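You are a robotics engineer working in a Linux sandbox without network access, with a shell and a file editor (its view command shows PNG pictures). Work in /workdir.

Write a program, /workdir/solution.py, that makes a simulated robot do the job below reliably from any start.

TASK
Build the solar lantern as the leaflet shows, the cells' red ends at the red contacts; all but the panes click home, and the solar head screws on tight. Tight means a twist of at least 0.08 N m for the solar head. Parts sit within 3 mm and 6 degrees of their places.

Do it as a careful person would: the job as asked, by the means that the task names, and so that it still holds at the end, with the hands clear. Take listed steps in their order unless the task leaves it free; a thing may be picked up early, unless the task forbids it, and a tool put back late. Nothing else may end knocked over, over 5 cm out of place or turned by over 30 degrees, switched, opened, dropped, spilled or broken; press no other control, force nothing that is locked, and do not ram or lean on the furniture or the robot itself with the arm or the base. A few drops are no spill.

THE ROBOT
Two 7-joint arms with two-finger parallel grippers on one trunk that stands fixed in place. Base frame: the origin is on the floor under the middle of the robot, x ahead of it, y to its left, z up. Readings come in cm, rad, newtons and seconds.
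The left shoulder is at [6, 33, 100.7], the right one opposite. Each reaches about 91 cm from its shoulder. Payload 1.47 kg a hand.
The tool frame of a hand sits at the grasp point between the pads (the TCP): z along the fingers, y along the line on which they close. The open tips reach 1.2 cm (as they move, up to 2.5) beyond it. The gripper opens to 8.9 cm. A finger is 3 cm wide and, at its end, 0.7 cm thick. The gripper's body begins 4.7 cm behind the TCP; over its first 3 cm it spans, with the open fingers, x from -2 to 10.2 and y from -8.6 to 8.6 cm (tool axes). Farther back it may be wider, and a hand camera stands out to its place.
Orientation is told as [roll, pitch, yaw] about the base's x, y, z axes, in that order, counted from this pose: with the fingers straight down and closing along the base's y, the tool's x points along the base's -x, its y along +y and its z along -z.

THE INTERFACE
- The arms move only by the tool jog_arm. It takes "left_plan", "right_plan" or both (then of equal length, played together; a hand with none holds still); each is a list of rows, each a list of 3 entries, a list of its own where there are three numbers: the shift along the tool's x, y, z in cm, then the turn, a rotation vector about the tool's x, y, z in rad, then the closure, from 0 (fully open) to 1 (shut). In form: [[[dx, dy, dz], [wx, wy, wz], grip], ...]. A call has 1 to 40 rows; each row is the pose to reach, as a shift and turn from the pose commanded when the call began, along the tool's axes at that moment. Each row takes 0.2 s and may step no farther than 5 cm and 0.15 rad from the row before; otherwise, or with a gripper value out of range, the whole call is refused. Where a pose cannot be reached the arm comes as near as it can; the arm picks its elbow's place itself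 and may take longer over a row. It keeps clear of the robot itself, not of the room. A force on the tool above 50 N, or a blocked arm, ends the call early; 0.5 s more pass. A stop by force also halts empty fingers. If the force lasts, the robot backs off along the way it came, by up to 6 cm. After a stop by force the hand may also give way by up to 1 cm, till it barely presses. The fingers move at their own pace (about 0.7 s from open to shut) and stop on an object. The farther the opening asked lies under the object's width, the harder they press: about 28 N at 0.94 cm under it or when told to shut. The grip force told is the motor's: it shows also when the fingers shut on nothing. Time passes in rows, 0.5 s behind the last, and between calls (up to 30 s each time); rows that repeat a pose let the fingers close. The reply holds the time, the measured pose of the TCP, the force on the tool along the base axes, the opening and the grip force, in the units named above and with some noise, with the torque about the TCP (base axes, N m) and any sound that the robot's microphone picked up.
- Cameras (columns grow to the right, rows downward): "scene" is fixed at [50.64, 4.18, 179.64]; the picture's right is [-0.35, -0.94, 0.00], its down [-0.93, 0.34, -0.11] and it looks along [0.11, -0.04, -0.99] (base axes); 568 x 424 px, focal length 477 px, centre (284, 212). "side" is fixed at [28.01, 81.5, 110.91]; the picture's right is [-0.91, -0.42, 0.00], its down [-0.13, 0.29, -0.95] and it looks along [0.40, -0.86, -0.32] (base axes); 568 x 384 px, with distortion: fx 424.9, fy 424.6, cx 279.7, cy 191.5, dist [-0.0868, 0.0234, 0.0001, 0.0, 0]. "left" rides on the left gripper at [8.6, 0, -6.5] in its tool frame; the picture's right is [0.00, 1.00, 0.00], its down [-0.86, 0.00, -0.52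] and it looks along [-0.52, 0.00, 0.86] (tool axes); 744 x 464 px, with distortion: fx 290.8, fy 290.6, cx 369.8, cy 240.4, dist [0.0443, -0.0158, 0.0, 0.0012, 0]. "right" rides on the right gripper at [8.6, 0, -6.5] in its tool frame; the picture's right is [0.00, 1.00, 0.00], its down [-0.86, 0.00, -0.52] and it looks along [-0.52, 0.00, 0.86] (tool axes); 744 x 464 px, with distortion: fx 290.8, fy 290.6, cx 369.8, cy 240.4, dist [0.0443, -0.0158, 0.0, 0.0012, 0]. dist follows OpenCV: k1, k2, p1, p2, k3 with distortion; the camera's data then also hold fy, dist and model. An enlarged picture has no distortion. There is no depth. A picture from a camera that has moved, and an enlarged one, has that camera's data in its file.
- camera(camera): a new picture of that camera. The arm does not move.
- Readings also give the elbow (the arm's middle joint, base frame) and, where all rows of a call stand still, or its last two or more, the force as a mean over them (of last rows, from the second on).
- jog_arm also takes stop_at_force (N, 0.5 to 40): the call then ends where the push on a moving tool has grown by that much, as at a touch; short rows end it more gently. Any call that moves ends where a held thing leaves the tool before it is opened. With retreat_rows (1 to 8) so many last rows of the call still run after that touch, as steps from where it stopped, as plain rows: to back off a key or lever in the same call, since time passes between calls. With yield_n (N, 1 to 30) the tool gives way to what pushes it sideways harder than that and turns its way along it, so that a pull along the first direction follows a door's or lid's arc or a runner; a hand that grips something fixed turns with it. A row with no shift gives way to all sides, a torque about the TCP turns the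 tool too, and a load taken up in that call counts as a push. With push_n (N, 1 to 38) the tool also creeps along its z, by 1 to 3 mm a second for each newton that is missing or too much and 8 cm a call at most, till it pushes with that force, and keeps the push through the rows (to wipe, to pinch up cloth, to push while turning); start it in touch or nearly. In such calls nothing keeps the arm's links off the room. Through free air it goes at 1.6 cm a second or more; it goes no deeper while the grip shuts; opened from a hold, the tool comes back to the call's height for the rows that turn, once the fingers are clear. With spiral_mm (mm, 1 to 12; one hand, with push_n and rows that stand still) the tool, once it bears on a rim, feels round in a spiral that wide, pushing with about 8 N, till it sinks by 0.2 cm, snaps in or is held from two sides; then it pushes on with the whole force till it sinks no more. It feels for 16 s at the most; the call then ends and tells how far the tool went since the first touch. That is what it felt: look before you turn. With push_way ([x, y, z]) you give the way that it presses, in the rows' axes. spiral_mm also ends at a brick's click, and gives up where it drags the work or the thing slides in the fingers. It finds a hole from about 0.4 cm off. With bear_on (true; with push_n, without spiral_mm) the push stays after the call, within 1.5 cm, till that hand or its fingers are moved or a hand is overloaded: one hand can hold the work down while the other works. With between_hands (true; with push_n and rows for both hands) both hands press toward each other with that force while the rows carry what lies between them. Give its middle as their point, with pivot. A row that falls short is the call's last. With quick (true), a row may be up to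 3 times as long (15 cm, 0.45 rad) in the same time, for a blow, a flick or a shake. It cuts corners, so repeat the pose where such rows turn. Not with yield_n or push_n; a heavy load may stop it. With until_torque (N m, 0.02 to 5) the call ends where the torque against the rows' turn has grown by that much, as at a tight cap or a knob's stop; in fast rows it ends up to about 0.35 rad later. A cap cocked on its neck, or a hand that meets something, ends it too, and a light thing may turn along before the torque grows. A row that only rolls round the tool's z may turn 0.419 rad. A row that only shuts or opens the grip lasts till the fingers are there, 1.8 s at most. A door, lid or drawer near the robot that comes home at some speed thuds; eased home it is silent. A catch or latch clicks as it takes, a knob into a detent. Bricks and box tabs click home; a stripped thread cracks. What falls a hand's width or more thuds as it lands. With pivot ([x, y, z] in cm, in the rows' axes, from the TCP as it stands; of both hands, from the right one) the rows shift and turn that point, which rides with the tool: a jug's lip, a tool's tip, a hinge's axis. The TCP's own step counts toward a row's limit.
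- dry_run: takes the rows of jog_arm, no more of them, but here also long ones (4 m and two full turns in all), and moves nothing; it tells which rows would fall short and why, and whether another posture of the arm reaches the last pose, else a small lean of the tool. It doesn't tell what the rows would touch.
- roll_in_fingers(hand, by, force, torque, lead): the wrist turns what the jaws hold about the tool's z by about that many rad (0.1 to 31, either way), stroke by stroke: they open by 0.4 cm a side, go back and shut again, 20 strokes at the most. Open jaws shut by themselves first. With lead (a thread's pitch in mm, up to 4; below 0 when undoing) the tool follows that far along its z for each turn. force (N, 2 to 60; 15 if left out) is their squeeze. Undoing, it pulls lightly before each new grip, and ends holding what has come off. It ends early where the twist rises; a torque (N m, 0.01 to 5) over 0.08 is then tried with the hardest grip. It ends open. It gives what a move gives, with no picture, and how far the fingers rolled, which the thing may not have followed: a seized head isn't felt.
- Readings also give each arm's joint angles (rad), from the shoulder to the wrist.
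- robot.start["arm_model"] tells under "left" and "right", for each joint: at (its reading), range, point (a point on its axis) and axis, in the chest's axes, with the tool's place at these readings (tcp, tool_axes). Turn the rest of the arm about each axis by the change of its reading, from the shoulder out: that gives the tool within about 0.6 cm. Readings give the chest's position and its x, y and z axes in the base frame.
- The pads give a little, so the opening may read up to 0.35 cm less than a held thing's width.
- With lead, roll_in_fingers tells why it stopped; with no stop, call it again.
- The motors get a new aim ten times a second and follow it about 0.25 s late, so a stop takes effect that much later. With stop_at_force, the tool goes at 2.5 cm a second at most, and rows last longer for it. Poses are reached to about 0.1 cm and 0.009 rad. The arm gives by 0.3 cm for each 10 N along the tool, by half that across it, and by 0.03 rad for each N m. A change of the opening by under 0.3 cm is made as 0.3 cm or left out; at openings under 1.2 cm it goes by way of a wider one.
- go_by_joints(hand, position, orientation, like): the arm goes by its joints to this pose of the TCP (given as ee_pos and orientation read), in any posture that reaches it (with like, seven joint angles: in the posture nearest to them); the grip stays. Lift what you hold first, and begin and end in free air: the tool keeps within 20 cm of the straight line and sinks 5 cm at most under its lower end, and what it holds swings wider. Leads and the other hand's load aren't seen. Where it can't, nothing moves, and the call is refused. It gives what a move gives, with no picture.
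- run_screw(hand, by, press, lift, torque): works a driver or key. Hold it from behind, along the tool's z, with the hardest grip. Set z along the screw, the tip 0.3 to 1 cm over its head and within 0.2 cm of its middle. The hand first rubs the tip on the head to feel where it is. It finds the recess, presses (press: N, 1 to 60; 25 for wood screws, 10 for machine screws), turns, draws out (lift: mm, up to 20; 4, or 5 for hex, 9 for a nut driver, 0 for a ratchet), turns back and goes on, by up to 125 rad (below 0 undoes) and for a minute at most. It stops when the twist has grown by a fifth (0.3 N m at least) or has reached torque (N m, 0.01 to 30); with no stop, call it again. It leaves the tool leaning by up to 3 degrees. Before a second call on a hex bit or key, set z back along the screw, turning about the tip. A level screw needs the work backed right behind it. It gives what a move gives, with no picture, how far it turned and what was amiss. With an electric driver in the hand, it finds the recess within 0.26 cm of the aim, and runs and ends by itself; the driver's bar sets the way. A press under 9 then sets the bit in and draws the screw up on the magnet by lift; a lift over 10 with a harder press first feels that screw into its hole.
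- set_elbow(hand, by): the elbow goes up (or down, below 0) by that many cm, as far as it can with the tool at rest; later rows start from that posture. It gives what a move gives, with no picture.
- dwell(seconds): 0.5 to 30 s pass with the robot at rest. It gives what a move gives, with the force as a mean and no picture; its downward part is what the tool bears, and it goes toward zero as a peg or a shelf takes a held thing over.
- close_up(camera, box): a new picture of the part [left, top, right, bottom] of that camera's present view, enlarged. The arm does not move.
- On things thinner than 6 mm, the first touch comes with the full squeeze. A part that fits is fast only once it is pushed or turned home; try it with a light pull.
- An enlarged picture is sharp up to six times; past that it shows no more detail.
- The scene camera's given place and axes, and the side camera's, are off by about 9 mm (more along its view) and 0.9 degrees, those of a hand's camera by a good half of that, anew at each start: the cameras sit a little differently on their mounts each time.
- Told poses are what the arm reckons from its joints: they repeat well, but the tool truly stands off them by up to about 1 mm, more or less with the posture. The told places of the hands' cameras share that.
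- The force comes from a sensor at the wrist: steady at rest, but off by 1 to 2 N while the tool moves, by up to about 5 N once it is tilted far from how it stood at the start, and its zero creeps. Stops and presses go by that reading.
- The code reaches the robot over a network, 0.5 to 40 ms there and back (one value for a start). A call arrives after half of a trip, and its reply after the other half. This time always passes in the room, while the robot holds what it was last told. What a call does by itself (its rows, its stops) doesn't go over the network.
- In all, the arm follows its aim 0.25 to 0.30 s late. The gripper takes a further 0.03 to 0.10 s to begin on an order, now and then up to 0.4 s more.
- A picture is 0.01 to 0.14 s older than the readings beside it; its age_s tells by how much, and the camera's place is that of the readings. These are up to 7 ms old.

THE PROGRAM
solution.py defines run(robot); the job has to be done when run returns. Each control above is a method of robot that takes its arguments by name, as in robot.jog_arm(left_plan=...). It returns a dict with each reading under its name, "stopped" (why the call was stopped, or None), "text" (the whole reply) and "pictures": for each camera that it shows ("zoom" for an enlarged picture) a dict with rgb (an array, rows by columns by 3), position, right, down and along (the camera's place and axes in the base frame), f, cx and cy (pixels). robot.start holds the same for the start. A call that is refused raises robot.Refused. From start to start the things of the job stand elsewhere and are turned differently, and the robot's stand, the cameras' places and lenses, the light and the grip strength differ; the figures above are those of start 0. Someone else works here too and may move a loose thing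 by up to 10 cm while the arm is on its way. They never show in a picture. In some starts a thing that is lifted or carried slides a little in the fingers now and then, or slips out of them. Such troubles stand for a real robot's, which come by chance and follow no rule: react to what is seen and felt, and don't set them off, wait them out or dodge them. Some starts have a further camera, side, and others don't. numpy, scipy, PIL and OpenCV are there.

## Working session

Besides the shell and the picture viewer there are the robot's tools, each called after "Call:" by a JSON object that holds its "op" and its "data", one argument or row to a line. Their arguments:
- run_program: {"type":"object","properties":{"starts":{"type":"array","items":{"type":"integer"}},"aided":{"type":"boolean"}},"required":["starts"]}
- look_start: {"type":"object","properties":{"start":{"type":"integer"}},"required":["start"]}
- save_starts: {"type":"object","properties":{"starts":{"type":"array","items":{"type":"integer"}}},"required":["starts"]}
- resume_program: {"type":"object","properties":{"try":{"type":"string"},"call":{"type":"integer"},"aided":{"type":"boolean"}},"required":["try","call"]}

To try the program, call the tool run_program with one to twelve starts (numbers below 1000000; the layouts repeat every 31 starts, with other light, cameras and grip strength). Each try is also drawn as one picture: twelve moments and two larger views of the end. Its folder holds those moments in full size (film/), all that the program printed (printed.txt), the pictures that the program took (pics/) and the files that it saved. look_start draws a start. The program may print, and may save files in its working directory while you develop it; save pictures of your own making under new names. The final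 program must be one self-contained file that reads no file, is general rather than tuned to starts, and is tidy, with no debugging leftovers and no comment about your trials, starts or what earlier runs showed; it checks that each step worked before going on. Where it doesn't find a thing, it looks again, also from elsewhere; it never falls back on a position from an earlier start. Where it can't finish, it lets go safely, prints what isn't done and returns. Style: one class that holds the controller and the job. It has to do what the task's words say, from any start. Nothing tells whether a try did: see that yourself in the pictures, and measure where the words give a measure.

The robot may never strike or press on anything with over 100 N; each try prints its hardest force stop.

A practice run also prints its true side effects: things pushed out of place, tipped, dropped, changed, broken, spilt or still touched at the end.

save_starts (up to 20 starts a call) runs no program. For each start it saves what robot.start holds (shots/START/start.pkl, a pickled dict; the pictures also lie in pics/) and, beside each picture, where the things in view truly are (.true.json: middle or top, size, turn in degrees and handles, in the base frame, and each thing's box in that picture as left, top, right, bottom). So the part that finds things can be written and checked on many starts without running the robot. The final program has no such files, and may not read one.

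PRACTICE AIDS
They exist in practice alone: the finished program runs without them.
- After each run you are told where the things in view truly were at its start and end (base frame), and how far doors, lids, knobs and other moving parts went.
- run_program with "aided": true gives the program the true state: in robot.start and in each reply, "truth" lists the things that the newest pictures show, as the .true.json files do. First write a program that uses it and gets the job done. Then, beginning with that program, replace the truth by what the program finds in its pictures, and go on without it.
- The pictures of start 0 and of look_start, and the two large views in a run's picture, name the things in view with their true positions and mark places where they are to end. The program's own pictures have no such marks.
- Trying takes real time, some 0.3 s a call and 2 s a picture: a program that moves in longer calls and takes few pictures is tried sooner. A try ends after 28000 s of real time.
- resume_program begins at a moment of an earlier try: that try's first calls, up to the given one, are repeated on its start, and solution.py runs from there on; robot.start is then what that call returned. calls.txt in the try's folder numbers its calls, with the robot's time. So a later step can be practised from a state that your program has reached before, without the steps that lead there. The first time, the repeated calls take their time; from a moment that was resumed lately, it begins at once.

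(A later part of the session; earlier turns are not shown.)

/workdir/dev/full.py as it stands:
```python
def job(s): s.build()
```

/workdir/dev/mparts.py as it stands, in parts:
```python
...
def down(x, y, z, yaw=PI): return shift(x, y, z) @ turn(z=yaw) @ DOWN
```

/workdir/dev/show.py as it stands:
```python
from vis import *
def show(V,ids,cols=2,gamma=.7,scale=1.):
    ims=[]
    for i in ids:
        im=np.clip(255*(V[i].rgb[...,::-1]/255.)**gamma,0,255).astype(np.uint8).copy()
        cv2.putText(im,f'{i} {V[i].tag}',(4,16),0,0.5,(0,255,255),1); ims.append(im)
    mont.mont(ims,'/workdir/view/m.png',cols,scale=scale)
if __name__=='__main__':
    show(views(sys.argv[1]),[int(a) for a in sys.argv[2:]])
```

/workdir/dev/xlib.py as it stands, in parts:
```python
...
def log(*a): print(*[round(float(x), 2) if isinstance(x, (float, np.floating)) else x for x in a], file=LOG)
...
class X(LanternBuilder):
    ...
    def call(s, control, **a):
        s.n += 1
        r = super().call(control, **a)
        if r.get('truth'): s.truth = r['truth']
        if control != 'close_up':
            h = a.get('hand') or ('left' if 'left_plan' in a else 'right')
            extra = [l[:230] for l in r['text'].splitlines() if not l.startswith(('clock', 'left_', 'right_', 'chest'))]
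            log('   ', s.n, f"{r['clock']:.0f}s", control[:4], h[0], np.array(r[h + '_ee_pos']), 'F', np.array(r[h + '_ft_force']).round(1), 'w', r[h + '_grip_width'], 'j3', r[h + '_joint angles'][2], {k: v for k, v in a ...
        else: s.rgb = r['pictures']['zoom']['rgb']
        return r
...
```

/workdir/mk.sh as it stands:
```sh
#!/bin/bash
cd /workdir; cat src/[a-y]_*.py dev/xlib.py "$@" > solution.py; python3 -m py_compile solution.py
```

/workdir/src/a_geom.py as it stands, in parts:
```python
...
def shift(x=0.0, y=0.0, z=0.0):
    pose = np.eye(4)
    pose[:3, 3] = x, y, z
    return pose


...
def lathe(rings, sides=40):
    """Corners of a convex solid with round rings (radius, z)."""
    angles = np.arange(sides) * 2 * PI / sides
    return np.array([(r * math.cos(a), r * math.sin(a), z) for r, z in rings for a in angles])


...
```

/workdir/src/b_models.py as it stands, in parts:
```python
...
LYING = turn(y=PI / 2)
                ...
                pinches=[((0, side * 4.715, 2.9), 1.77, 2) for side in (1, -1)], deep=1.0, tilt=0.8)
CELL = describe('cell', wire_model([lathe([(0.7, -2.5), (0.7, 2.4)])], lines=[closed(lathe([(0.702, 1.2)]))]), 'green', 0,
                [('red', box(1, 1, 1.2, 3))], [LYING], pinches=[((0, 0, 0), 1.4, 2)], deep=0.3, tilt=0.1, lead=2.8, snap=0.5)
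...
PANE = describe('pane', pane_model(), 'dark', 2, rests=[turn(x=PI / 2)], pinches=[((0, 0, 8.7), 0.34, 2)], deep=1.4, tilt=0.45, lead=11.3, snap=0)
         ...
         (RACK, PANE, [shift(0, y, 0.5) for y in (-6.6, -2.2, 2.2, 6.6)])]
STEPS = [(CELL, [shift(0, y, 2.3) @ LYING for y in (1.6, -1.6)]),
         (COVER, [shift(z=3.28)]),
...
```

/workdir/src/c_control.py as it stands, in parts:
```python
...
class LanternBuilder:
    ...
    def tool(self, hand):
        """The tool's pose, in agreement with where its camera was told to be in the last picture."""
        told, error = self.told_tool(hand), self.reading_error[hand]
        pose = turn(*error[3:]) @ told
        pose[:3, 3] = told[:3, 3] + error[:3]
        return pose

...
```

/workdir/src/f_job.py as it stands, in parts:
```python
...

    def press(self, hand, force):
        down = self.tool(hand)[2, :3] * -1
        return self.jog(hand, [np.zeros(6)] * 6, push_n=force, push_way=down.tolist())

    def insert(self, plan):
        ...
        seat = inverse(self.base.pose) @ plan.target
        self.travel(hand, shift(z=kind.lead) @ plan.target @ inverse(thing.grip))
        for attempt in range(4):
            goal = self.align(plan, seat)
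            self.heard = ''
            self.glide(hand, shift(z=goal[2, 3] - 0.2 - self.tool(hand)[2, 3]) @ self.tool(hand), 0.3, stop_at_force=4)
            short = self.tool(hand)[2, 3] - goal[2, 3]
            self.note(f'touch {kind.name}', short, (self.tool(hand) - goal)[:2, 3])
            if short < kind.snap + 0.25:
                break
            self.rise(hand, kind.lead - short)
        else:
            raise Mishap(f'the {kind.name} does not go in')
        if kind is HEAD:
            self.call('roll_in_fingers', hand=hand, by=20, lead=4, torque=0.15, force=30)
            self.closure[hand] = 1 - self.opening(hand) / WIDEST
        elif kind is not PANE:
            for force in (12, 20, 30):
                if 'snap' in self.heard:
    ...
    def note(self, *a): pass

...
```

```bash
cd /workdir && cat src/a_geom.py
```

```text
"""Builds the solar lantern: cells, cover, candle, posts, panes, roof, solar head.

Lengths are in cm and angles in rad; a pose is a 4 x 4 matrix. Each part has a wire model that is
fitted to the edges in the hand cameras' pictures: before it is taken, while it is held and once it is in place.
"""
import functools
import itertools
import math
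from types import SimpleNamespace

import cv2
import numpy as np
from scipy import ndimage, optimize, spatial
from scipy.spatial.transform import Rotation

PI = math.pi
CUBE = np.array(list(itertools.product((-1, 1), repeat=3)))


# ------------------------------------------------------------------ poses

def shift(x=0.0, y=0.0, z=0.0):
    pose = np.eye(4)
    pose[:3, 3] = x, y, z
    return pose


def turn(x=0.0, y=0.0, z=0.0):
    pose = np.eye(4)
    pose[:3, :3] = cv2.Rodrigues(np.array([x, y, z], float))[0]
    return pose


def step(six):
    """The pose of a shift and a rotation vector."""
    return shift(*six[:3]) @ turn(*six[3:])


def six_of(pose):
    return np.r_[pose[:3, 3], Rotation.from_matrix(pose[:3, :3]).as_rotvec()]


def inverse(pose):
    return np.linalg.inv(pose)


def carry(pose, points):
    return np.asarray(points, float) @ pose[:3, :3].T + pose[:3, 3]


def heading(pose, axis=0):
    return math.atan2(pose[1, axis], pose[0, axis])


def wrap(angle, period=2 * PI):
    return (angle + period / 2) % period - period / 2


def unit(vectors):
    return vectors / np.maximum(np.linalg.norm(vectors, axis=-1, keepdims=True), 1e-9)


# ------------------------------------------------------------------ wire models

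def block(rings, x=0.0, y=0.0):
    """Corners of a convex solid with rectangular rings (half x, half y, z) round (x, y)."""
    return np.array([(x + i * a, y + j * b, z) for a, b, z in rings for i, j in ((1, 1), (-1, 1), (-1, -1), (1, -1))])


def box(half_x, half_y, bottom, top, x=0.0, y=0.0):
    return block([(half_x, half_y, bottom), (half_x, half_y, top)], x, y)


def lathe(rings, sides=40):
    """Corners of a convex solid with round rings (radius, z)."""
    angles = np.arange(sides) * 2 * PI / sides
    return np.array([(r * math.cos(a), r * math.sin(a), z) for r, z in rings for a in angles])


def planes_of(corners):
    planes = spatial.ConvexHull(corners).equations
    return planes[np.unique(planes.round(4) + 0.0, axis=0, return_index=True)[1]]


def inside(solids, points, margin=0.0):
    hit = np.zeros(len(points), bool)
    for planes in solids:
        hit |= (points @ planes[:, :3].T + planes[:, 3]).max(1) < margin
    return hit


def wire_model(solids, lines=(), clear=(), spacing=0.2):
    """Points along the edges of a union of convex solids, along lines drawn on it and round its clear solids.

    Each edge point is a row: place, direction, and the normals of the two faces that meet there.
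    """
    hulls = [planes_of(corners) for corners in solids]

    def along(start, end, first, second):
        count = max(1, round(np.linalg.norm(end - start) / spacing))
        return [np.r_[start + (end - start) * (k + 0.5) / count, unit(end - start), first, second] for k in range(count)]

    rows = []
    for corners in [*solids, *clear]:
        planes = planes_of(corners)
        touching = np.abs(corners @ planes[:, :3].T + planes[:, 3]) < 1e-4
        for i, j in np.argwhere(np.triu(touching.T.astype(int) @ touching, 1) >= 2):
            ends = corners[touching[:, i] & touching[:, j]]
            rows += along(ends[0], ends[-1], planes[i, :3], planes[j, :3])
    rows = np.array(rows)
    across = np.cross(rows[:, 3:6], rows[:, 6:9])
    filled = sum(inside(hulls, rows[:, :3] + 0.02 * (math.cos(a) * rows[:, 6:9] + math.sin(a) * across), 1e-5).astype(int)
                 for a in (np.arange(16) + 0.5) * PI / 8)
    rounded = (rows[:, 6:9] * rows[:, 9:12]).sum(1) > 0.985
    keep = (filled < 16) & ((filled != 8) | rounded)
    drawn = [row for loop in lines for a, b in zip(loop[:-1], loop[1:]) for row in along(a, b, np.zeros(3), np.zeros(3))]
    return SimpleNamespace(edges=np.vstack([rows[keep]] + drawn), rounded=np.r_[rounded[keep], np.zeros(len(drawn), bool)],
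                           solids=hulls, corners=np.vstack([*solids, *clear]))


def assembled(members):
    """One wire model of several, each with its pose."""
    edges = [np.hstack([carry(pose, model.edges[:, :3])] + [model.edges[:, k:k + 3] @ pose[:3, :3].T for k in (3, 6, 9)])
             for model, pose in members]
    return SimpleNamespace(edges=np.vstack(edges), rounded=np.concatenate([model.rounded for model, _ in members]),
                           solids=[planes @ inverse(pose) for model, pose in members for planes in model.solids],
                           corners=np.vstack([carry(pose, model.corners) for model, pose in members]))


def closed(points):
    return np.vstack([points, points[:1]])


def hidden(solids, points, eye):
    """Which points lie behind the solids, seen from the eye."""
    covered = np.zeros(len(points), bool)
    start = points + 0.04 * unit(eye - points)
    for planes in solids:
        near = start @ planes[:, :3].T + planes[:, 3] + 0.004
        far = planes[:, :3] @ eye + planes[:, 3] + 0.004
        with np.errstate(divide='ignore', invalid='ignore'):
            crossing = near / (near - far)
        enters = np.where(near > 0, np.where(far > 0, 2.0, crossing), 0.0).max(1)
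        leaves = np.where((near <= 0) & (far > 0), crossing, 1.0).min(1)
        covered |= enters < leaves
    return covered


# ------------------------------------------------------------------ fitting a model to a picture

def project(view, points):
    """Pixels and depths of points in the base frame."""
    local = carry(inverse(view.pose), points)
    depth = np.maximum(local[..., 2], 0.5)
    return view.centre + view.focal * local[..., :2] / depth[..., None], depth


def on_level(view, pixels, z):
    """Where the rays through the pixels meet a level plane."""
    slopes = (np.asarray(pixels, float) - view.centre) / view.focal
    rays = np.concatenate([slopes, np.ones_like(slopes[..., :1])], -1) @ view.pose[:3, :3].T
    return view.pose[:3, 3] + rays * (z - view.pose[2, 3]) / np.minimum(rays[..., 2:], -1e-3)


def seen_edges(view, model, pose, blockers=()):
    """The edge points of the model that the picture shows; blockers are pairs of solids and their pose."""
    eye = carry(inverse(pose), view.pose[:3, 3])
    edges = model.edges
    first, second = (((eye - edges[:, :3]) * edges[:, k:k + 3]).sum(1) >= 0 for k in (6, 9))
    edges = edges[np.where(model.rounded, first != second, first | second)]
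    pixels, depth = project(view, carry(pose, edges[:, :3]))
    edges = edges[(pixels > 3).all(1) & (pixels < np.array(view.image.shape[1::-1]) - 4).all(1) & (depth > 1)]
    for solids, place in [(model.solids, pose), *blockers]:
        back = inverse(place)
        edges = edges[~hidden(solids, carry(back @ pose, edges[:, :3]), carry(back, view.pose[:3, 3]))]
    return edges


def edge_profiles(view, edges, pose, reach):
    """For each edge point: the contrast across the edge, within reach pixels of it, how far a small step of the
    model moves the edge there, and the pixels to a cm."""
    pixels, depth = project(view, carry(pose, edges[:, :3]))
    tangent = unit(project(view, carry(pose, edges[:, :3] + 0.01 * edges[:, 3:6]))[0] - pixels)
    normal = tangent[:, ::-1] * (1, -1)
    slopes = np.stack([((project(view, carry(pose @ step(e * 1e-4), edges[:, :3]))[0] - pixels) * normal).sum(1) / 1e-4
                       for e in np.eye(6)], 1)
    grid = (pixels[:, None] + np.arange(-reach - 1, reach + 2)[:, None] * normal[:, None]).astype(np.float32)
    colours = sum(cv2.remap(view.image, grid + (k * tangent[:, None]).astype(np.float32), None, cv2.INTER_LINEAR,
                            borderMode=cv2.BORDER_REPLICATE) for k in (-3, -1.5, 0, 1.5, 3)) / 5
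    change = np.sqrt(((colours[:, 2:] - colours[:, :-2]) ** 2).mean(2))
    level = colours[:, 1:-1].mean(2)
    return change, 1.5 + 0.035 * level, slopes, view.focal / depth


def rough_fit(view, model, pose, spread, blockers=()):
    """The pose within the spread (a step in the model's axes) under whose edges the picture has most contrast."""
    spread = np.asarray(spread, float)
    trials = np.random.default_rng(0).uniform(-1, 1, (2500, 6))
    trials[0] = 0
    for share in (1.0, 0.4, 0.16):
        edges = seen_edges(view, model, pose, blockers)
        if len(edges) < 12:
            break
        edges = edges[::1 + len(edges) // 500]
        slopes = edge_profiles(view, edges, pose, 1)[2]
        span = np.abs(slopes) @ spread * share
        reach = int(min(np.percentile(span, 90), 150)) + 3
        change, faint, slopes, _ = edge_profiles(view, edges, pose, reach)
        strength = change ** 2 / (change ** 2 + (1.5 * faint) ** 2)
        blur = max(1.0, np.median(span) / 14)
        strength = ndimage.gaussian_filter1d(ndimage.maximum_filter1d(strength, 2 * int(blur) - 1, axis=1), blur, axis=1)
        offsets = np.clip(np.rint(trials * spread * share @ slopes.T).astype(int) + reach, 0, 2 * reach)
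        scores = strength[np.arange(len(edges)), offsets].mean(1)
        pose = pose @ step(trials[scores.argmax()] * spread * share)
    return pose


def edge_errors(view, edges, pose, tolerance):
    """How far (pixels) the picture's edge lies from each edge point, with weights, slopes and pixels to a cm."""
    scale = view.focal / project(view, carry(pose, edges[:, :3]))[1]
    width = np.maximum(tolerance * scale, 0.9)
    reach = int(2.5 * width.max()) + 2
    change, faint, slopes, scale = edge_profiles(view, edges, pose, reach)
    left, middle, right = change[:, :-2], change[:, 1:-1], change[:, 2:]
    clear = middle ** 2 / (middle ** 2 + faint[:, 1:-1] ** 2)
    place = np.arange(1 - reach, reach) + 0.5 * (right - left) / np.maximum(2 * middle - left - right, 1e-3)
    merit = np.where((middle > left) & (middle >= right), clear ** 2 * np.exp(-0.5 * (place / width[:, None]) ** 2), 0)
    rows, best = np.arange(len(edges)), merit.argmax(1)
    return np.where(merit[rows, best] > 0, place[rows, best], 0), merit[rows, best], slopes, scale


def fine_fit(views, model, pose, prior, sigma, blockers=()):
    """Least squares on the edges in some pictures, with a prior pose and its sigmas in the model's axes.

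    Gives the pose and the share of the model's visible edges that the pictures bear out.
    """
    stiffness = 1 / np.asarray(sigma, float) ** 2
    support = 0.0
    for k, tolerance in enumerate((0.1, 0.07, 0.05, 0.035, 0.025, 0.02, 0.02, 0.02)):
        if k % 3 == 0:
            shown = [seen_edges(view, model, pose, [*blockers, *view.blockers]) for view in views]
        parts = [edge_errors(view, edges, pose, tolerance) for view, edges in zip(views, shown) if len(edges)]
        if sum(len(part[0]) for part in parts) < 12:
            return pose, 0.0
        errors, merit, slopes, scale = (np.concatenate(column) for column in zip(*parts))
        weights = merit / (1.5 ** 2 + (0.04 * scale) ** 2)
        normal = (slopes.T * weights) @ slopes + np.diag(stiffness)
        pose = pose @ step(np.linalg.solve(normal, (slopes.T * weights) @ errors + stiffness * six_of(inverse(pose) @ prior)))
        support = float((merit > 0.3).mean())
    return pose, support


def refit(views, model, pose, frame, spread, blockers=()):
    """The pose of a model that may have moved by the spread (a step in the frame's axes), and its support."""
    local = inverse(frame) @ pose
    model = assembled([(model, local)])
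    best = max(views, key=lambda view: len(seen_edges(view, model, frame, view.blockers))) if len(views) > 1 else views[0]
    near, near_support = fine_fit(views, model, frame, frame, spread, blockers)
    far, far_support = fine_fit(views, model, rough_fit(best, model, frame, spread, [*blockers, *best.blockers]), frame, spread, blockers)
    return (far @ local, far_support) if far_support > near_support + 0.02 else (near @ local, near_support)


# ------------------------------------------------------------------ clearance

def cuboid(x, y, z):
    """A box between the given limits, as the matrix that maps the cube from -1 to 1 onto it."""
    limits = np.array([x, y, z], float)
    return shift(*limits.mean(1)) @ np.diag([*np.ptp(limits, axis=1) / 2, 1])


def bounds(boxes):
    half = np.abs(boxes[..., :3, :3]).sum(-1)
    return boxes[..., :3, 3] - half, boxes[..., :3, 3] + half


def clearance(first, second, most=3.0):
    """The narrowest gap between two sets of boxes; below 0 where they overlap."""
    (low, high), (other_low, other_high) = bounds(first), bounds(second)
    i, j = np.nonzero((np.maximum(low[:, None] - other_high, other_low - high[:, None]) < most).all(2))
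    if not len(i):
        return most
    sides = np.concatenate([first[i, :3, :3], second[j, :3, :3]], 2).transpose(0, 2, 1)
    ways = unit(np.concatenate([sides, np.cross(sides[:, :3, None], sides[:, None, 3:]).reshape(-1, 9, 3) + 1e-6], 1))
    apart = np.abs(ways @ (first[i, :3, 3:] - second[j, :3, 3:]))[..., 0] - np.abs(ways @ sides.transpose(0, 2, 1)).sum(2)
    return min(float(apart.max(1).min()), most)


def distance_from(boxes, spots):
    """How far each spot (x, y) is from the nearest of the boxes, seen from above."""
    nearest = np.full(len(spots), np.inf)
    for each in boxes:
        sides = each[:2, :3]
        first = unit(sides[:, np.linalg.norm(sides, axis=0).argmax()])
        ways = np.array([first, first[::-1] * (1, -1)])
        beyond = np.abs((spots - each[:2, 3]) @ ways.T) - np.abs(ways @ sides).sum(1)
        nearest = np.minimum(nearest, np.linalg.norm(np.maximum(beyond, 0), axis=1))
    return nearest
```

```bash
cd /workdir && grep -n "stopped in row" runs/014_start37/log.txt | cut -c1-520 | tail -7; cd dev && python show.py 14_37 19 20 24 27
```

```text
43:    44 103s jog_ r [ 58.16 -10.56  78.49] F [-0.6  0.  -1.8] w 1.8 j3 0.01 {'stop_at_force': 3} ["right joints allow a turn about the tool's z of: [3.316, -4.014]", "stopped in row 11 (right hand): the force on the tool changed by as much as was asked; the commanded pose now lies on the row's line, as far along as the tool got"]
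68:    64 131s jog_ l [58.15 -7.34 79.8 ] F [-0.9 -0.7  0.1] w 1.33 j3 -0.02 {'stop_at_force': 4} ["left joints allow a turn about the tool's z of: [4.014, -2.618]", "stopped in row 10 (left hand): the force on the tool changed by as much as was asked; the commanded pose now lies on the row's line, as far along as the tool got"]
78:    69 137s jog_ l [58.03 -7.44 79.28] F [ 0.2 -1.  -0.7] w 1.33 j3 -0.03 {'stop_at_force': 4} ["left joints allow a turn about the tool's z of: [4.189, -2.793]", "stopped in row 11 (left hand): the force on the tool changed by as much as was asked; the commanded pose now lies on the row's line, as far along as the tool got"]
111:    91 167s jog_ l [58.19 -4.37 79.56] F [ 0.1 -0.4 -0.3] w 1.4 j3 -0.01 {'stop_at_force': 4} ["left joints allow a turn about the tool's z of: [4.189, -2.793]", "stopped in row 9 (left hand): the force on the tool changed by as much as was asked; the commanded pose now lies on the row's line, as far along as the tool got"]
117:    94 171s jog_ l [58.2  -4.41 79.56] F [-0.1  0.  -0.4] w 1.4 j3 -0.01 {'stop_at_force': 4} ["left joints allow a turn about the tool's z of: [4.189, -2.793]", "stopped in row 10 (left hand): the force on the tool changed by as much as was asked; the commanded pose now lies on the row's line, as far along as the tool got"]
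123:    97 175s jog_ l [58.19 -4.31 79.53] F [-0.5 -0.3 -0.2] w 1.4 j3 -0.01 {'stop_at_force': 4} ["left joints allow a turn about the tool's z of: [4.189, -2.793]", "stopped in row 9 (left hand): the force on the tool changed by as much as was asked; the commanded pose now lies on the row's line, as far along as the tool got"]
129:    100 180s jog_ l [58.19 -4.36 79.54] F [-0.3 -0.3  0. ] w 1.4 j3 -0.0 {'stop_at_force': 4} ["left joints allow a turn about the tool's z of: [4.189, -2.793]", "stopped in row 10 (left hand): the force on the tool changed by as much as was asked; the commanded pose now lies on the row's line, as far along as the tool got"]
```

View /workdir/view/m.png

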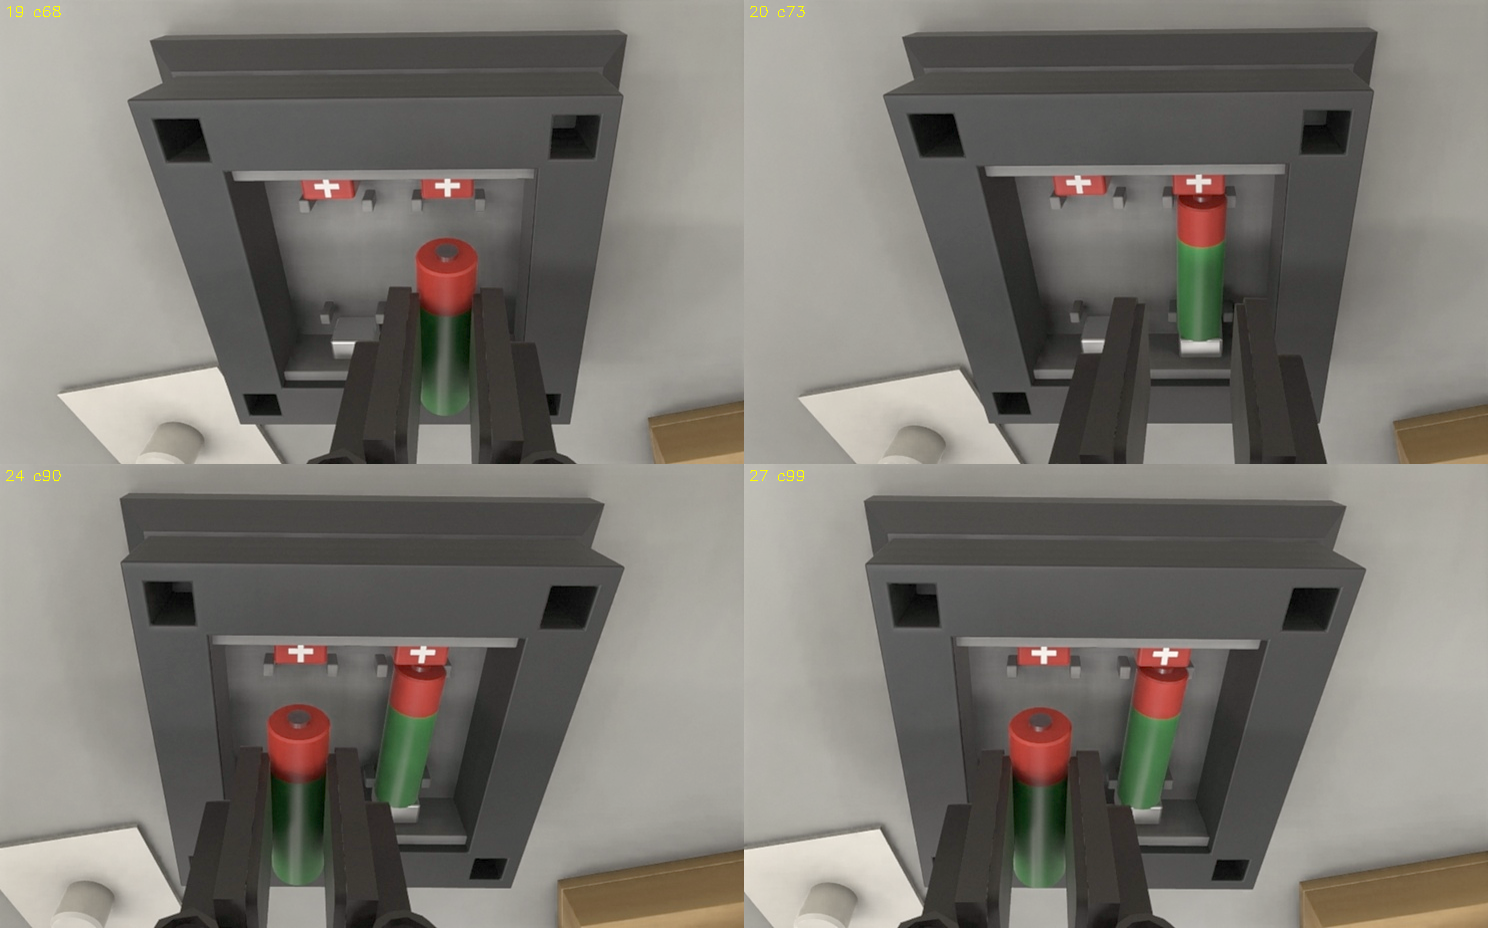

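```bash
cd /workdir && grep -n "^ *\(89\|90\|91\)\b" runs/014_start37/calls.txt | cut -c1-200; cat > solution.py <<'E'
import numpy as np
def run(robot):
    h='left'; r=robot.start
    from scipy.spatial.transform import Rotation as R
    g=1.0
    p0=np.array(r[h+'_ee_pos']); M=R.from_euler('xyz',r[h+'_orientation']).as_matrix()@np.diag([-1,1,-1.])
    print(p0, M.round(2).tolist())
    def go(p,n,**k):
        nonlocal r
        d=M.T@(p-np.array(r[h+'_ee_pos']))
        r=robot.jog_arm(left_plan=[[list(map(float,d*min(1,(i+1)/n))),[0,0,0],g] for i in range(n+1)],**k)
    for ox,oy in [(-.15,0),(.15,0),(0,.2),(0,-.2),(-.3,0),(0,0)]:
        o=M@np.array([ox,oy,0])
        go(p0+o+[0,0,0],3); go(p0+o+[0,0,-1.2],3)
        go(p0+o+[0,0,-2.6],8,stop_at_force=3)
        print(ox,oy,(M.T@(np.array(r[h+'_ee_pos'])-p0)).round(2), r[h+'_ft_force'], bool(r['stopped']), 'snap' in r['text'])
        go(p0+o,3)
E
```

```text
89:89 163.9 s jog_arm
90:90 163.9 s close_up
91:91 167.0 s jog_arm
```

Call:
{"op": "resume_program", "data": {
  "try": "014_start37",
  "call": 89,
  "aided": true
}}

```text
start 37: the program ran to its end; ended at 200 s after 24 calls; force stops 0; side effects: ln cell0 is still touched; picture: runs/015_start37/film.png
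truly, at the start (base frame, cm): lantern base middle [65.2, -7.7, 75.8], turned -4.0 degrees; lantern pane middle [66.2, -22.9, 79.6], turned 11.0 degrees; lantern pane middle [67.1, -27.2, 79.6], turned 11.0 degrees; lantern pane middle [67.9, -31.5, 79.6], turned 11.0 degrees; lantern pane middle [68.7, -35.9, 79.6], turned 11.0 degrees; rechargeable cell middle [50.3, 18.8, 75.2], turned -85.0 degrees; rechargeable cell middle [54.5, 19.1, 75.2], turned -85.0 degrees; battery cover middle [47.0, 5.0, 74.9], turned -77.0 degrees; electric candle middle [65.7, 14.2, 75.7], turned -95.0 degrees; corner post middle [46.3, -19.5, 80.6], turned -74.0 degrees; corner post middle [47.6, -24.2, 80.6], turned -74.0 degrees; corner post middle [48.9, -28.8, 80.6], turned -74.0 degrees; corner post middle [50.3, -33.4, 80.6], turned -74.0 degrees; lantern roof middle [68.2, 29.8, 77.0], turned 73.0 degrees; solar head middle [49.2, 31.8, 75.1], turned 111.0 degrees; post holder middle [48.3, -26.5, 75.1], turned -74.0 degrees
truly, at the end (base frame, cm): lantern base middle [58.0, -6.0, 75.8], turned 1.0 degrees; lantern pane middle [66.2, -22.9, 79.6], turned 11.0 degrees; lantern pane middle [67.1, -27.2, 79.6], turned 11.0 degrees; lantern pane middle [67.9, -31.5, 79.6], turned 11.0 degrees; lantern pane middle [68.7, -35.9, 79.6], turned 11.0 degrees; rechargeable cell middle [58.2, -4.5, 79.2], turned 0.0 degrees; rechargeable cell middle [58.1, -7.6, 76.4], turned -1.0 degrees; battery cover middle [47.0, 5.0, 74.9], turned -77.0 degrees; electric candle middle [65.7, 14.2, 75.7], turned -95.0 degrees; corner post middle [46.3, -19.5, 80.6], turned -74.0 degrees; corner post middle [47.6, -24.2, 80.6], turned -74.0 degrees; corner post middle [48.9, -28.8, 80.6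], turned -74.0 degrees; corner post middle [50.3, -33.4, 80.6], turned -74.0 degrees; lantern roof middle [68.2, 29.8, 77.0], turned 73.0 degrees; solar head middle [49.2, 31.8, 75.1], turned 111.0 degrees; post holder middle [48.3, -26.5, 75.1], turned -74.0 degrees
[58.22 -4.38 81.45] [[1.0, 0.01, 0.02], [0.01, -1.0, 0.0], [0.02, -0.0, -1.0]]
-0.15 0 [-0.17  0.01  2.3 ] [0.1, -0.4, 0.1] True False
0.15 0 [0.08 0.   1.69] [0.1, -0.1, 0.6] True False
0 0.2 [-0.06  0.17  1.84] [0.4, -0.2, -0.2] True False
0 -0.2 [-0.11 -0.18  1.96] [-0.2, -0.2, -0.5] True False
-0.3 0 [-0.29  0.04  1.62] [0.8, -0.1, 0.3] True False
0 0 [-0.06 -0.04  1.85] [0.0, -0.2, -0.3] True False
```

```bash
cd /workdir && cat > solution.py <<'E'
import numpy as np
def run(robot):
    h='left'; r=robot.start
    from scipy.spatial.transform import Rotation as R
    g=1.0
    p0=np.array(r[h+'_ee_pos']); M=R.from_euler('xyz',r[h+'_orientation']).as_matrix()@np.diag([-1,1,-1.])
    def go(p,n,**k):
        nonlocal r
        d=M.T@(p-np.array(r[h+'_ee_pos']))
        r=robot.jog_arm(left_plan=[[list(map(float,d*min(1,(i+1)/n))),[0,0,0],g] for i in range(n+1)],**k)
    def say(*a): print(*a,(M.T@(np.array(r[h+'_ee_pos'])-p0)).round(2), r[h+'_ft_force'], r['clock'], r['stopped'] and r['stopped'][-330:], 'snap' in r['text'])
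    for ox,oy,sp in [(0,0,0),(.15,0,0),(-.35,0,3),(.15,0,3)]:
        o=M@np.array([ox,oy,0])
        go(p0+o+[0,0,0],3); go(p0+o+[0,0,-1.2],3)
        go(p0+o+[0,0,-2.6],8,stop_at_force=3)
        r['stopped']=None; say(ox,oy)
        r=robot.jog_arm(left_plan=[[[0,0,0],[0,0,0],g]]*6,push_n=5 if not sp else 8,**({'spiral_mm':sp} if sp else {})); say('  push',sp)
        if 'snap' in r['text']: break
        go(np.array(r[h+'_ee_pos'])+[0,0,2],3)
E
```

```text
(no output)
```

Call:
{"op": "resume_program", "data": {
  "try": "014_start37",
  "call": 89
}}

```text
start 37: the program ran to its end; ended at 198 s after 19 calls; force stops 0; side effects: ln cell0 is still touched; picture: runs/016_start37/film.png
truly, at the start (base frame, cm): lantern base middle [65.2, -7.7, 75.8], turned -4.0 degrees; lantern pane middle [66.2, -22.9, 79.6], turned 11.0 degrees; lantern pane middle [67.1, -27.2, 79.6], turned 11.0 degrees; lantern pane middle [67.9, -31.5, 79.6], turned 11.0 degrees; lantern pane middle [68.7, -35.9, 79.6], turned 11.0 degrees; rechargeable cell middle [50.3, 18.8, 75.2], turned -85.0 degrees; rechargeable cell middle [54.5, 19.1, 75.2], turned -85.0 degrees; battery cover middle [47.0, 5.0, 74.9], turned -77.0 degrees; electric candle middle [65.7, 14.2, 75.7], turned -95.0 degrees; corner post middle [46.3, -19.5, 80.6], turned -74.0 degrees; corner post middle [47.6, -24.2, 80.6], turned -74.0 degrees; corner post middle [48.9, -28.8, 80.6], turned -74.0 degrees; corner post middle [50.3, -33.4, 80.6], turned -74.0 degrees; lantern roof middle [68.2, 29.8, 77.0], turned 73.0 degrees; solar head middle [49.2, 31.8, 75.1], turned 111.0 degrees; post holder middle [48.3, -26.5, 75.1], turned -74.0 degrees
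truly, at the end (base frame, cm): lantern base middle [58.3, -5.9, 75.8], turned 1.0 degrees; lantern pane middle [66.2, -22.9, 79.6], turned 11.0 degrees; lantern pane middle [67.1, -27.2, 79.6], turned 11.0 degrees; lantern pane middle [67.9, -31.5, 79.6], turned 11.0 degrees; lantern pane middle [68.7, -35.9, 79.6], turned 11.0 degrees; rechargeable cell middle [58.3, -4.4, 76.4], turned 0.0 degrees; rechargeable cell middle [58.3, -7.6, 76.4], turned -1.0 degrees; battery cover middle [47.0, 5.0, 74.9], turned -77.0 degrees; electric candle middle [65.7, 14.2, 75.7], turned -95.0 degrees; corner post middle [46.3, -19.5, 80.6], turned -74.0 degrees; corner post middle [47.6, -24.2, 80.6], turned -74.0 degrees; corner post middle [48.9, -28.8, 80.6], turned -74.0 degrees; corner post middle [50.3, -33.4, 80.6], turned -74.0 degrees; lantern roof middle [68.2, 29.8, 77.0], turned 73.0 degrees; solar head middle [49.2, 31.8, 75.1], turned 111.0 degrees; cell rest middle [52.4, 18.9, 74.4], turned -86.0 degrees
0 0 [-0.07 -0.01  1.9 ] [-0.3, -0.2, -0.4] 168.8 None False
  push 0 [-0.06 -0.01  2.33] [-3.5, 0.5, 4.7] 170.6 None False
0.15 0 [0.11 0.   1.77] [-0.1, -0.1, -0.1] 176.4 None False
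  push 0 [0.06 0.1  1.82] [-3.6, 0.9, 5.0] 178.2 None False
-0.35 0 [-0.39  0.06  1.58] [0.0, 0.2, 0.0] 183.9 None False
  push 3 [-0.3   0.01  2.68] [0.8, -0.4, 0.3] 188.9 stopped in row 6 (left hand): it sank and bears again, or is held from two sides; the commanded pose is now the measured one False
0.15 0 [ 0.08 -0.    2.62] [0.2, 0.1, -3.7] 195.4 None False
  push 3 [ 0.06 -0.    2.73] [-0.1, -0.6, -1.5] 197.5 stopped in row 6 (left hand): it sank and bears again, or is held from two sides; the commanded pose is now the measured one True
```

```bash
cd /workdir && python - <<'E'
import re
p='src/b_models.py'; s=open(p).read()
s=s.replace("[shift(0, y, 2.3) @ LYING for y in (1.6, -1.6)]","[shift(-0.15, y, 2.3) @ LYING for y in (1.6, -1.6)]").replace("lathe([(0.7, -2.5), (0.7, 2.4)])","lathe([(0.7, -2.4), (0.7, 2.4)])")
open(p,'w').write(s)
p='src/f_job.py'; s=open(p).read()
s=s.replace("""            if short < kind.snap + 0.25:
                break
""","""            if short > kind.snap + 0.25 and attempt and kind is not PANE:
                self.press(hand, 8, spiral_mm=3)
                short = self.tool(hand)[2, 3] - goal[2, 3]
                self.note(f'spiral {kind.name}', short, (self.tool(hand) - goal)[:2, 3])
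            if short < kind.snap + 0.25:
                break
""")
s=s.replace("def press(self, hand, force):","def press(self, hand, force, **options):").replace("push_way=down.tolist())","push_way=down.tolist(), **options)")
open(p,'w').write(s)
p='dev/xlib.py'; s=open(p).read()
s=s.replace("not l.startswith(('clock', 'left_', 'right_', 'chest'))]","not l.startswith(('clock', 'left_', 'right_', 'chest', 'left joints', 'right joints'))]").replace("l[:230] for","l.replace('the force on the tool changed by as much as was asked; the commanded pose now lies on the row\\'s line, as far along as the tool got','touch')[:300] for")
open(p,'w').write(s)
E
cat > lg.sh <<'E'
#!/bin/bash
# lg.sh RUN START [pattern]
d=$(ls -d /workdir/runs/$(printf %03d $1)_start$2)
grep -v "^    " $d/log.txt | cut -c1-${W:-200}
E
chmod +x lg.sh; ./mk.sh dev/full.py
```

```text
(no output)
```

Call:
{"op": "run_program", "data": {
  "starts": [37,34],
  "aided": true
}}

```text
start 37: the program ran to its end; ended at 166 s after 96 calls; force stops 0; side effects: none; picture: runs/017_start37/film.png
truly, at the start (base frame, cm): lantern base middle [65.2, -7.7, 75.8], turned -4.0 degrees; lantern pane middle [66.2, -22.9, 79.6], turned 11.0 degrees; lantern pane middle [67.1, -27.2, 79.6], turned 11.0 degrees; lantern pane middle [67.9, -31.5, 79.6], turned 11.0 degrees; lantern pane middle [68.7, -35.9, 79.6], turned 11.0 degrees; rechargeable cell middle [50.3, 18.8, 75.2], turned -85.0 degrees; rechargeable cell middle [54.5, 19.1, 75.2], turned -85.0 degrees; battery cover middle [47.0, 5.0, 74.9], turned -77.0 degrees; electric candle middle [65.7, 14.2, 75.7], turned -95.0 degrees; corner post middle [46.3, -19.5, 80.6], turned -74.0 degrees; corner post middle [47.6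, -24.2, 80.6], turned -74.0 degrees; corner post middle [48.9, -28.8, 80.6], turned -74.0 degrees; corner post middle [50.3, -33.4, 80.6], turned -74.0 degrees; lantern roof middle [68.2, 29.8, 77.0], turned 73.0 degrees; solar head middle [49.2, 31.8, 75.1], turned 111.0 degrees; post holder middle [48.3, -26.5, 75.1], turned -74.0 degrees
truly, at the end (base frame, cm): lantern base middle [57.9, -5.9, 75.8], turned 1.0 degrees; lantern pane middle [66.2, -22.9, 79.6], turned 11.0 degrees; lantern pane middle [67.1, -27.2, 79.6], turned 11.0 degrees; lantern pane middle [67.9, -31.5, 79.6], turned 11.0 degrees; lantern pane middle [68.7, -35.9, 79.6], turned 11.0 degrees; rechargeable cell middle [57.9, -4.3, 76.3], turned 0.0 degrees; rechargeable cell middle [58.0, -7.5, 76.4], turned 0.0 degrees; battery cover middle [51.9, 9.4, 74.9], turned -80.0 degrees; electric candle middle [65.7, 14.2, 75.7], turned -95.0 degrees; corner post middle [46.3, -19.5, 80.6], turned -74.0 degrees; corner post middle [47.6, -24.2, 80.6], turned -74.0 degrees; corner post middle [48.9, -28.8, 80.6], turned -74.0 degrees; corner post middle [50.3, -33.4, 80.6], turned -74.0 degrees; lantern roof middle [68.2, 29.8, 77.0], turned 73.0 degrees; solar head middle [49.2, 31.8, 75.1], turned 111.0 degrees; post holder middle [48.3, -26.5, 75.1], turned -74.0 degrees
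EXC Mishap('the battery cover has been moved')

start 34: the program ran to its end; ended at 127 s after 62 calls; force stops 0; side effects: ln base is still touched; picture: runs/017_start34/film.png
truly, at the start (base frame, cm): lantern base middle [71.9, -3.4, 75.8], turned -128.0 degrees; lantern pane middle [72.2, -23.3, 79.6], turned -15.0 degrees; lantern pane middle [71.0, -27.5, 79.6], turned -15.0 degrees; lantern pane middle [69.9, -31.8, 79.6], turned -15.0 degrees; lantern pane middle [68.8, -36.0, 79.6], turned -15.0 degrees; rechargeable cell middle [52.6, 14.5, 75.2], turned -76.0 degrees; rechargeable cell middle [56.7, 15.5, 75.2], turned -76.0 degrees; battery cover middle [54.3, 4.5, 74.9], turned -93.0 degrees; electric candle middle [56.9, -9.1, 75.7], turned -99.0 degrees; corner post middle [51.4, -22.5, 80.6], turned -84.0 degrees; corner post middle [51.9, -27.3, 80.6], turned -84.0 degrees; corner post middle [52.4, -32.1, 80.6], turned -84.0 degrees; corner post middle [52.9, -36.8, 80.6], turned -84.0 degrees; lantern roof middle [71.6, 14.7, 77.0], turned 19.0 degrees; solar head middle [60.5, 35.0, 75.1], turned 47.0 degrees; cell rest middle [54.6, 15.0, 74.4], turned -76.0 degrees
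truly, at the end (base frame, cm): lantern base middle [55.9, -7.9, 75.8], turned -180.0 degrees; lantern pane middle [72.2, -23.3, 79.6], turned -15.0 degrees; lantern pane middle [71.0, -27.5, 79.6], turned -15.0 degrees; lantern pane middle [69.9, -31.8, 79.6], turned -15.0 degrees; lantern pane middle [68.8, -36.0, 79.6], turned -15.0 degrees; rechargeable cell middle [52.6, 14.5, 75.2], turned -76.0 degrees; rechargeable cell middle [56.7, 15.5, 75.2], turned -76.0 degrees; battery cover middle [54.3, 4.5, 74.9], turned -93.0 degrees; electric candle middle [54.8, 24.8, 75.7], turned -90.0 degrees; corner post middle [51.4, -22.5, 80.6], turned -84.0 degrees; corner post middle [51.9, -27.3, 80.6], turned -84.0 degrees; corner post middle [52.4, -32.1, 80.6], turned -84.0 degrees; corner post middle [52.9, -36.8, 80.6], turned -84.0 degrees; lantern roof middle [71.6, 14.7, 77.0], turned 19.0 degrees; solar head middle [60.5, 35.0, 75.1], turned 47.0 degrees; cell rest middle [54.6, 15.0, 74.4], turned -76.0 degrees
EXC Mishap('something lies under the base')
```

```bash
cd /workdir && ./lg.sh 17 37 | grep -v File; grep -A22 "PICK base" runs/017_start34/log.txt | cut -c1-220
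```

```text
SURVEY 74.05 [ 0.13 -0.4   0.01 -0.19  0.41 -0.65] [ 0.05 -0.58  0.74 -0.76 -0.22 -0.19] [('base', array([65.15, -7.76])), ('roof', array([68.19, 29.87])), ('pane rack', array([ 67.3 , -29.17])), ('po
PICK base right call 29 [65.15 -7.76 74.05] -> [58.   -6.   74.05] cost 0.98
PICK cell left call 47 [54.5  19.39 75.26] -> [57.86 -7.63 76.4 ] cost 1.52
  align cell [ 0.08 -0.19 -0.19  0.    0.04 -0.  ]
  align cell [-0.1   0.06  0.02  0.    0.    0.  ]
  touch cell 0.34 [ 0.02 -0.03]
  press cell 12 [ 0.03 -0.04 -0.01] heard: snap
  placed cell True [-0.07 -0.04  0.11  0.    0.    0.  ]
PICK cell left call 68 [50.36 18.96 75.25] -> [57.95 -4.52 76.42] cost 1.05
  align cell [-0.04 -0.01 -0.04  0.    0.04  0.  ]
  align cell [-0.01 -0.06 -0.05  0.    0.01  0.  ]
  touch cell 0.39 [ 0.06 -0.09]
  press cell 12 [ 0.07 -0.07  0.01] heard: snap
  placed cell True [-0.14 -0.05  0.17  0.   -0.   -0.  ]
PICK battery cover left call 88 [46.89  5.12 74.07] -> [58.03 -5.94 77.38] cost 1.67
Traceback (most recent call last):
<run_path>.Mishap: the battery cover has been moved

PICK base right call 46 [71.92 -3.42 73.91] -> [56.   -8.   73.91] cost 1.19
    47 107s jog_ r [ 42.01 -31.99 105.04] F [-0.1  0.3  0.2] w 3.16 j3 -0.01  
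    48 108s jog_ l [55.47 25.99 83.99] F [ 0.  -0.1 -0.2] w 4.03 j3 0.03  
    49 109s go_b l [ 41.96  36.01 105.04] F [0.2 0.1 0.2] w 4.03 j3 -0.01  
    50 112s go_b r [68.14 -0.43 83.83] F [-0.2  0.1 -0.2] w 3.16 j3 0.02  
    51 113s jog_ r [68.17 -0.58 82.4 ] F [ 0.  -0.1 -0.1] w 3.16 j3 0.03 {'stop_at_force': 8} 
      fit 15 [-0.08  0.17  0.06 -0.   -0.   -0.  ] 0.88
    53 114s jog_ r [68.32 -0.45 81.53] F [ 0.1  0.2 -0.1] w 3.16 j3 0.02  
    54 116s jog_ r [68.33 -0.52 78.32] F [0.4 0.2 0. ] w 3.16 j3 0.03 {'stop_at_force': 5} 
    55 117s jog_ r [68.31 -0.49 78.33] F [-1.1 -0.1  0.3] w 1.8 j3 0.03  
    56 119s jog_ r [68.26 -0.49 82.35] F [ 0.   0.4 -3.7] w 1.8 j3 0.03  
    57 120s jog_ r [68.23 -0.52 85.89] F [ 0.   0.2 -4.1] w 1.8 j3 0.03  
    58 122s go_b r [56.04 -3.3  85.84] F [ 0.1  0.2 -3.5] w 1.8 j3 0.0  
    59 124s jog_ r [55.84 -3.23 82.28] F [ 0.   0.2 -3.6] w 1.8 j3 0.0 {'stop_at_force': 8} 
      fit 16 [ 0.04  0.05 -0.05 -0.    0.    0.01] 0.86
    61 125s jog_ r [55.93 -3.25 79.74] F [ 0.   0.2 -3.2] w 1.8 j3 0.01  
    62 127s jog_ r [55.91 -3.19 79.54] F [ 0.   0.1 -0.3] w 1.88 j3 0.01 {'stop_at_force': 3} ['stopped in row 5 (right hand): touch']
Traceback (most recent call last):
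  File "solution.py", line 1263, in run
    try: job(s)
         ~~~^^^
  File "solution.py", line 1266, in job
    def job(s): s.build()
```

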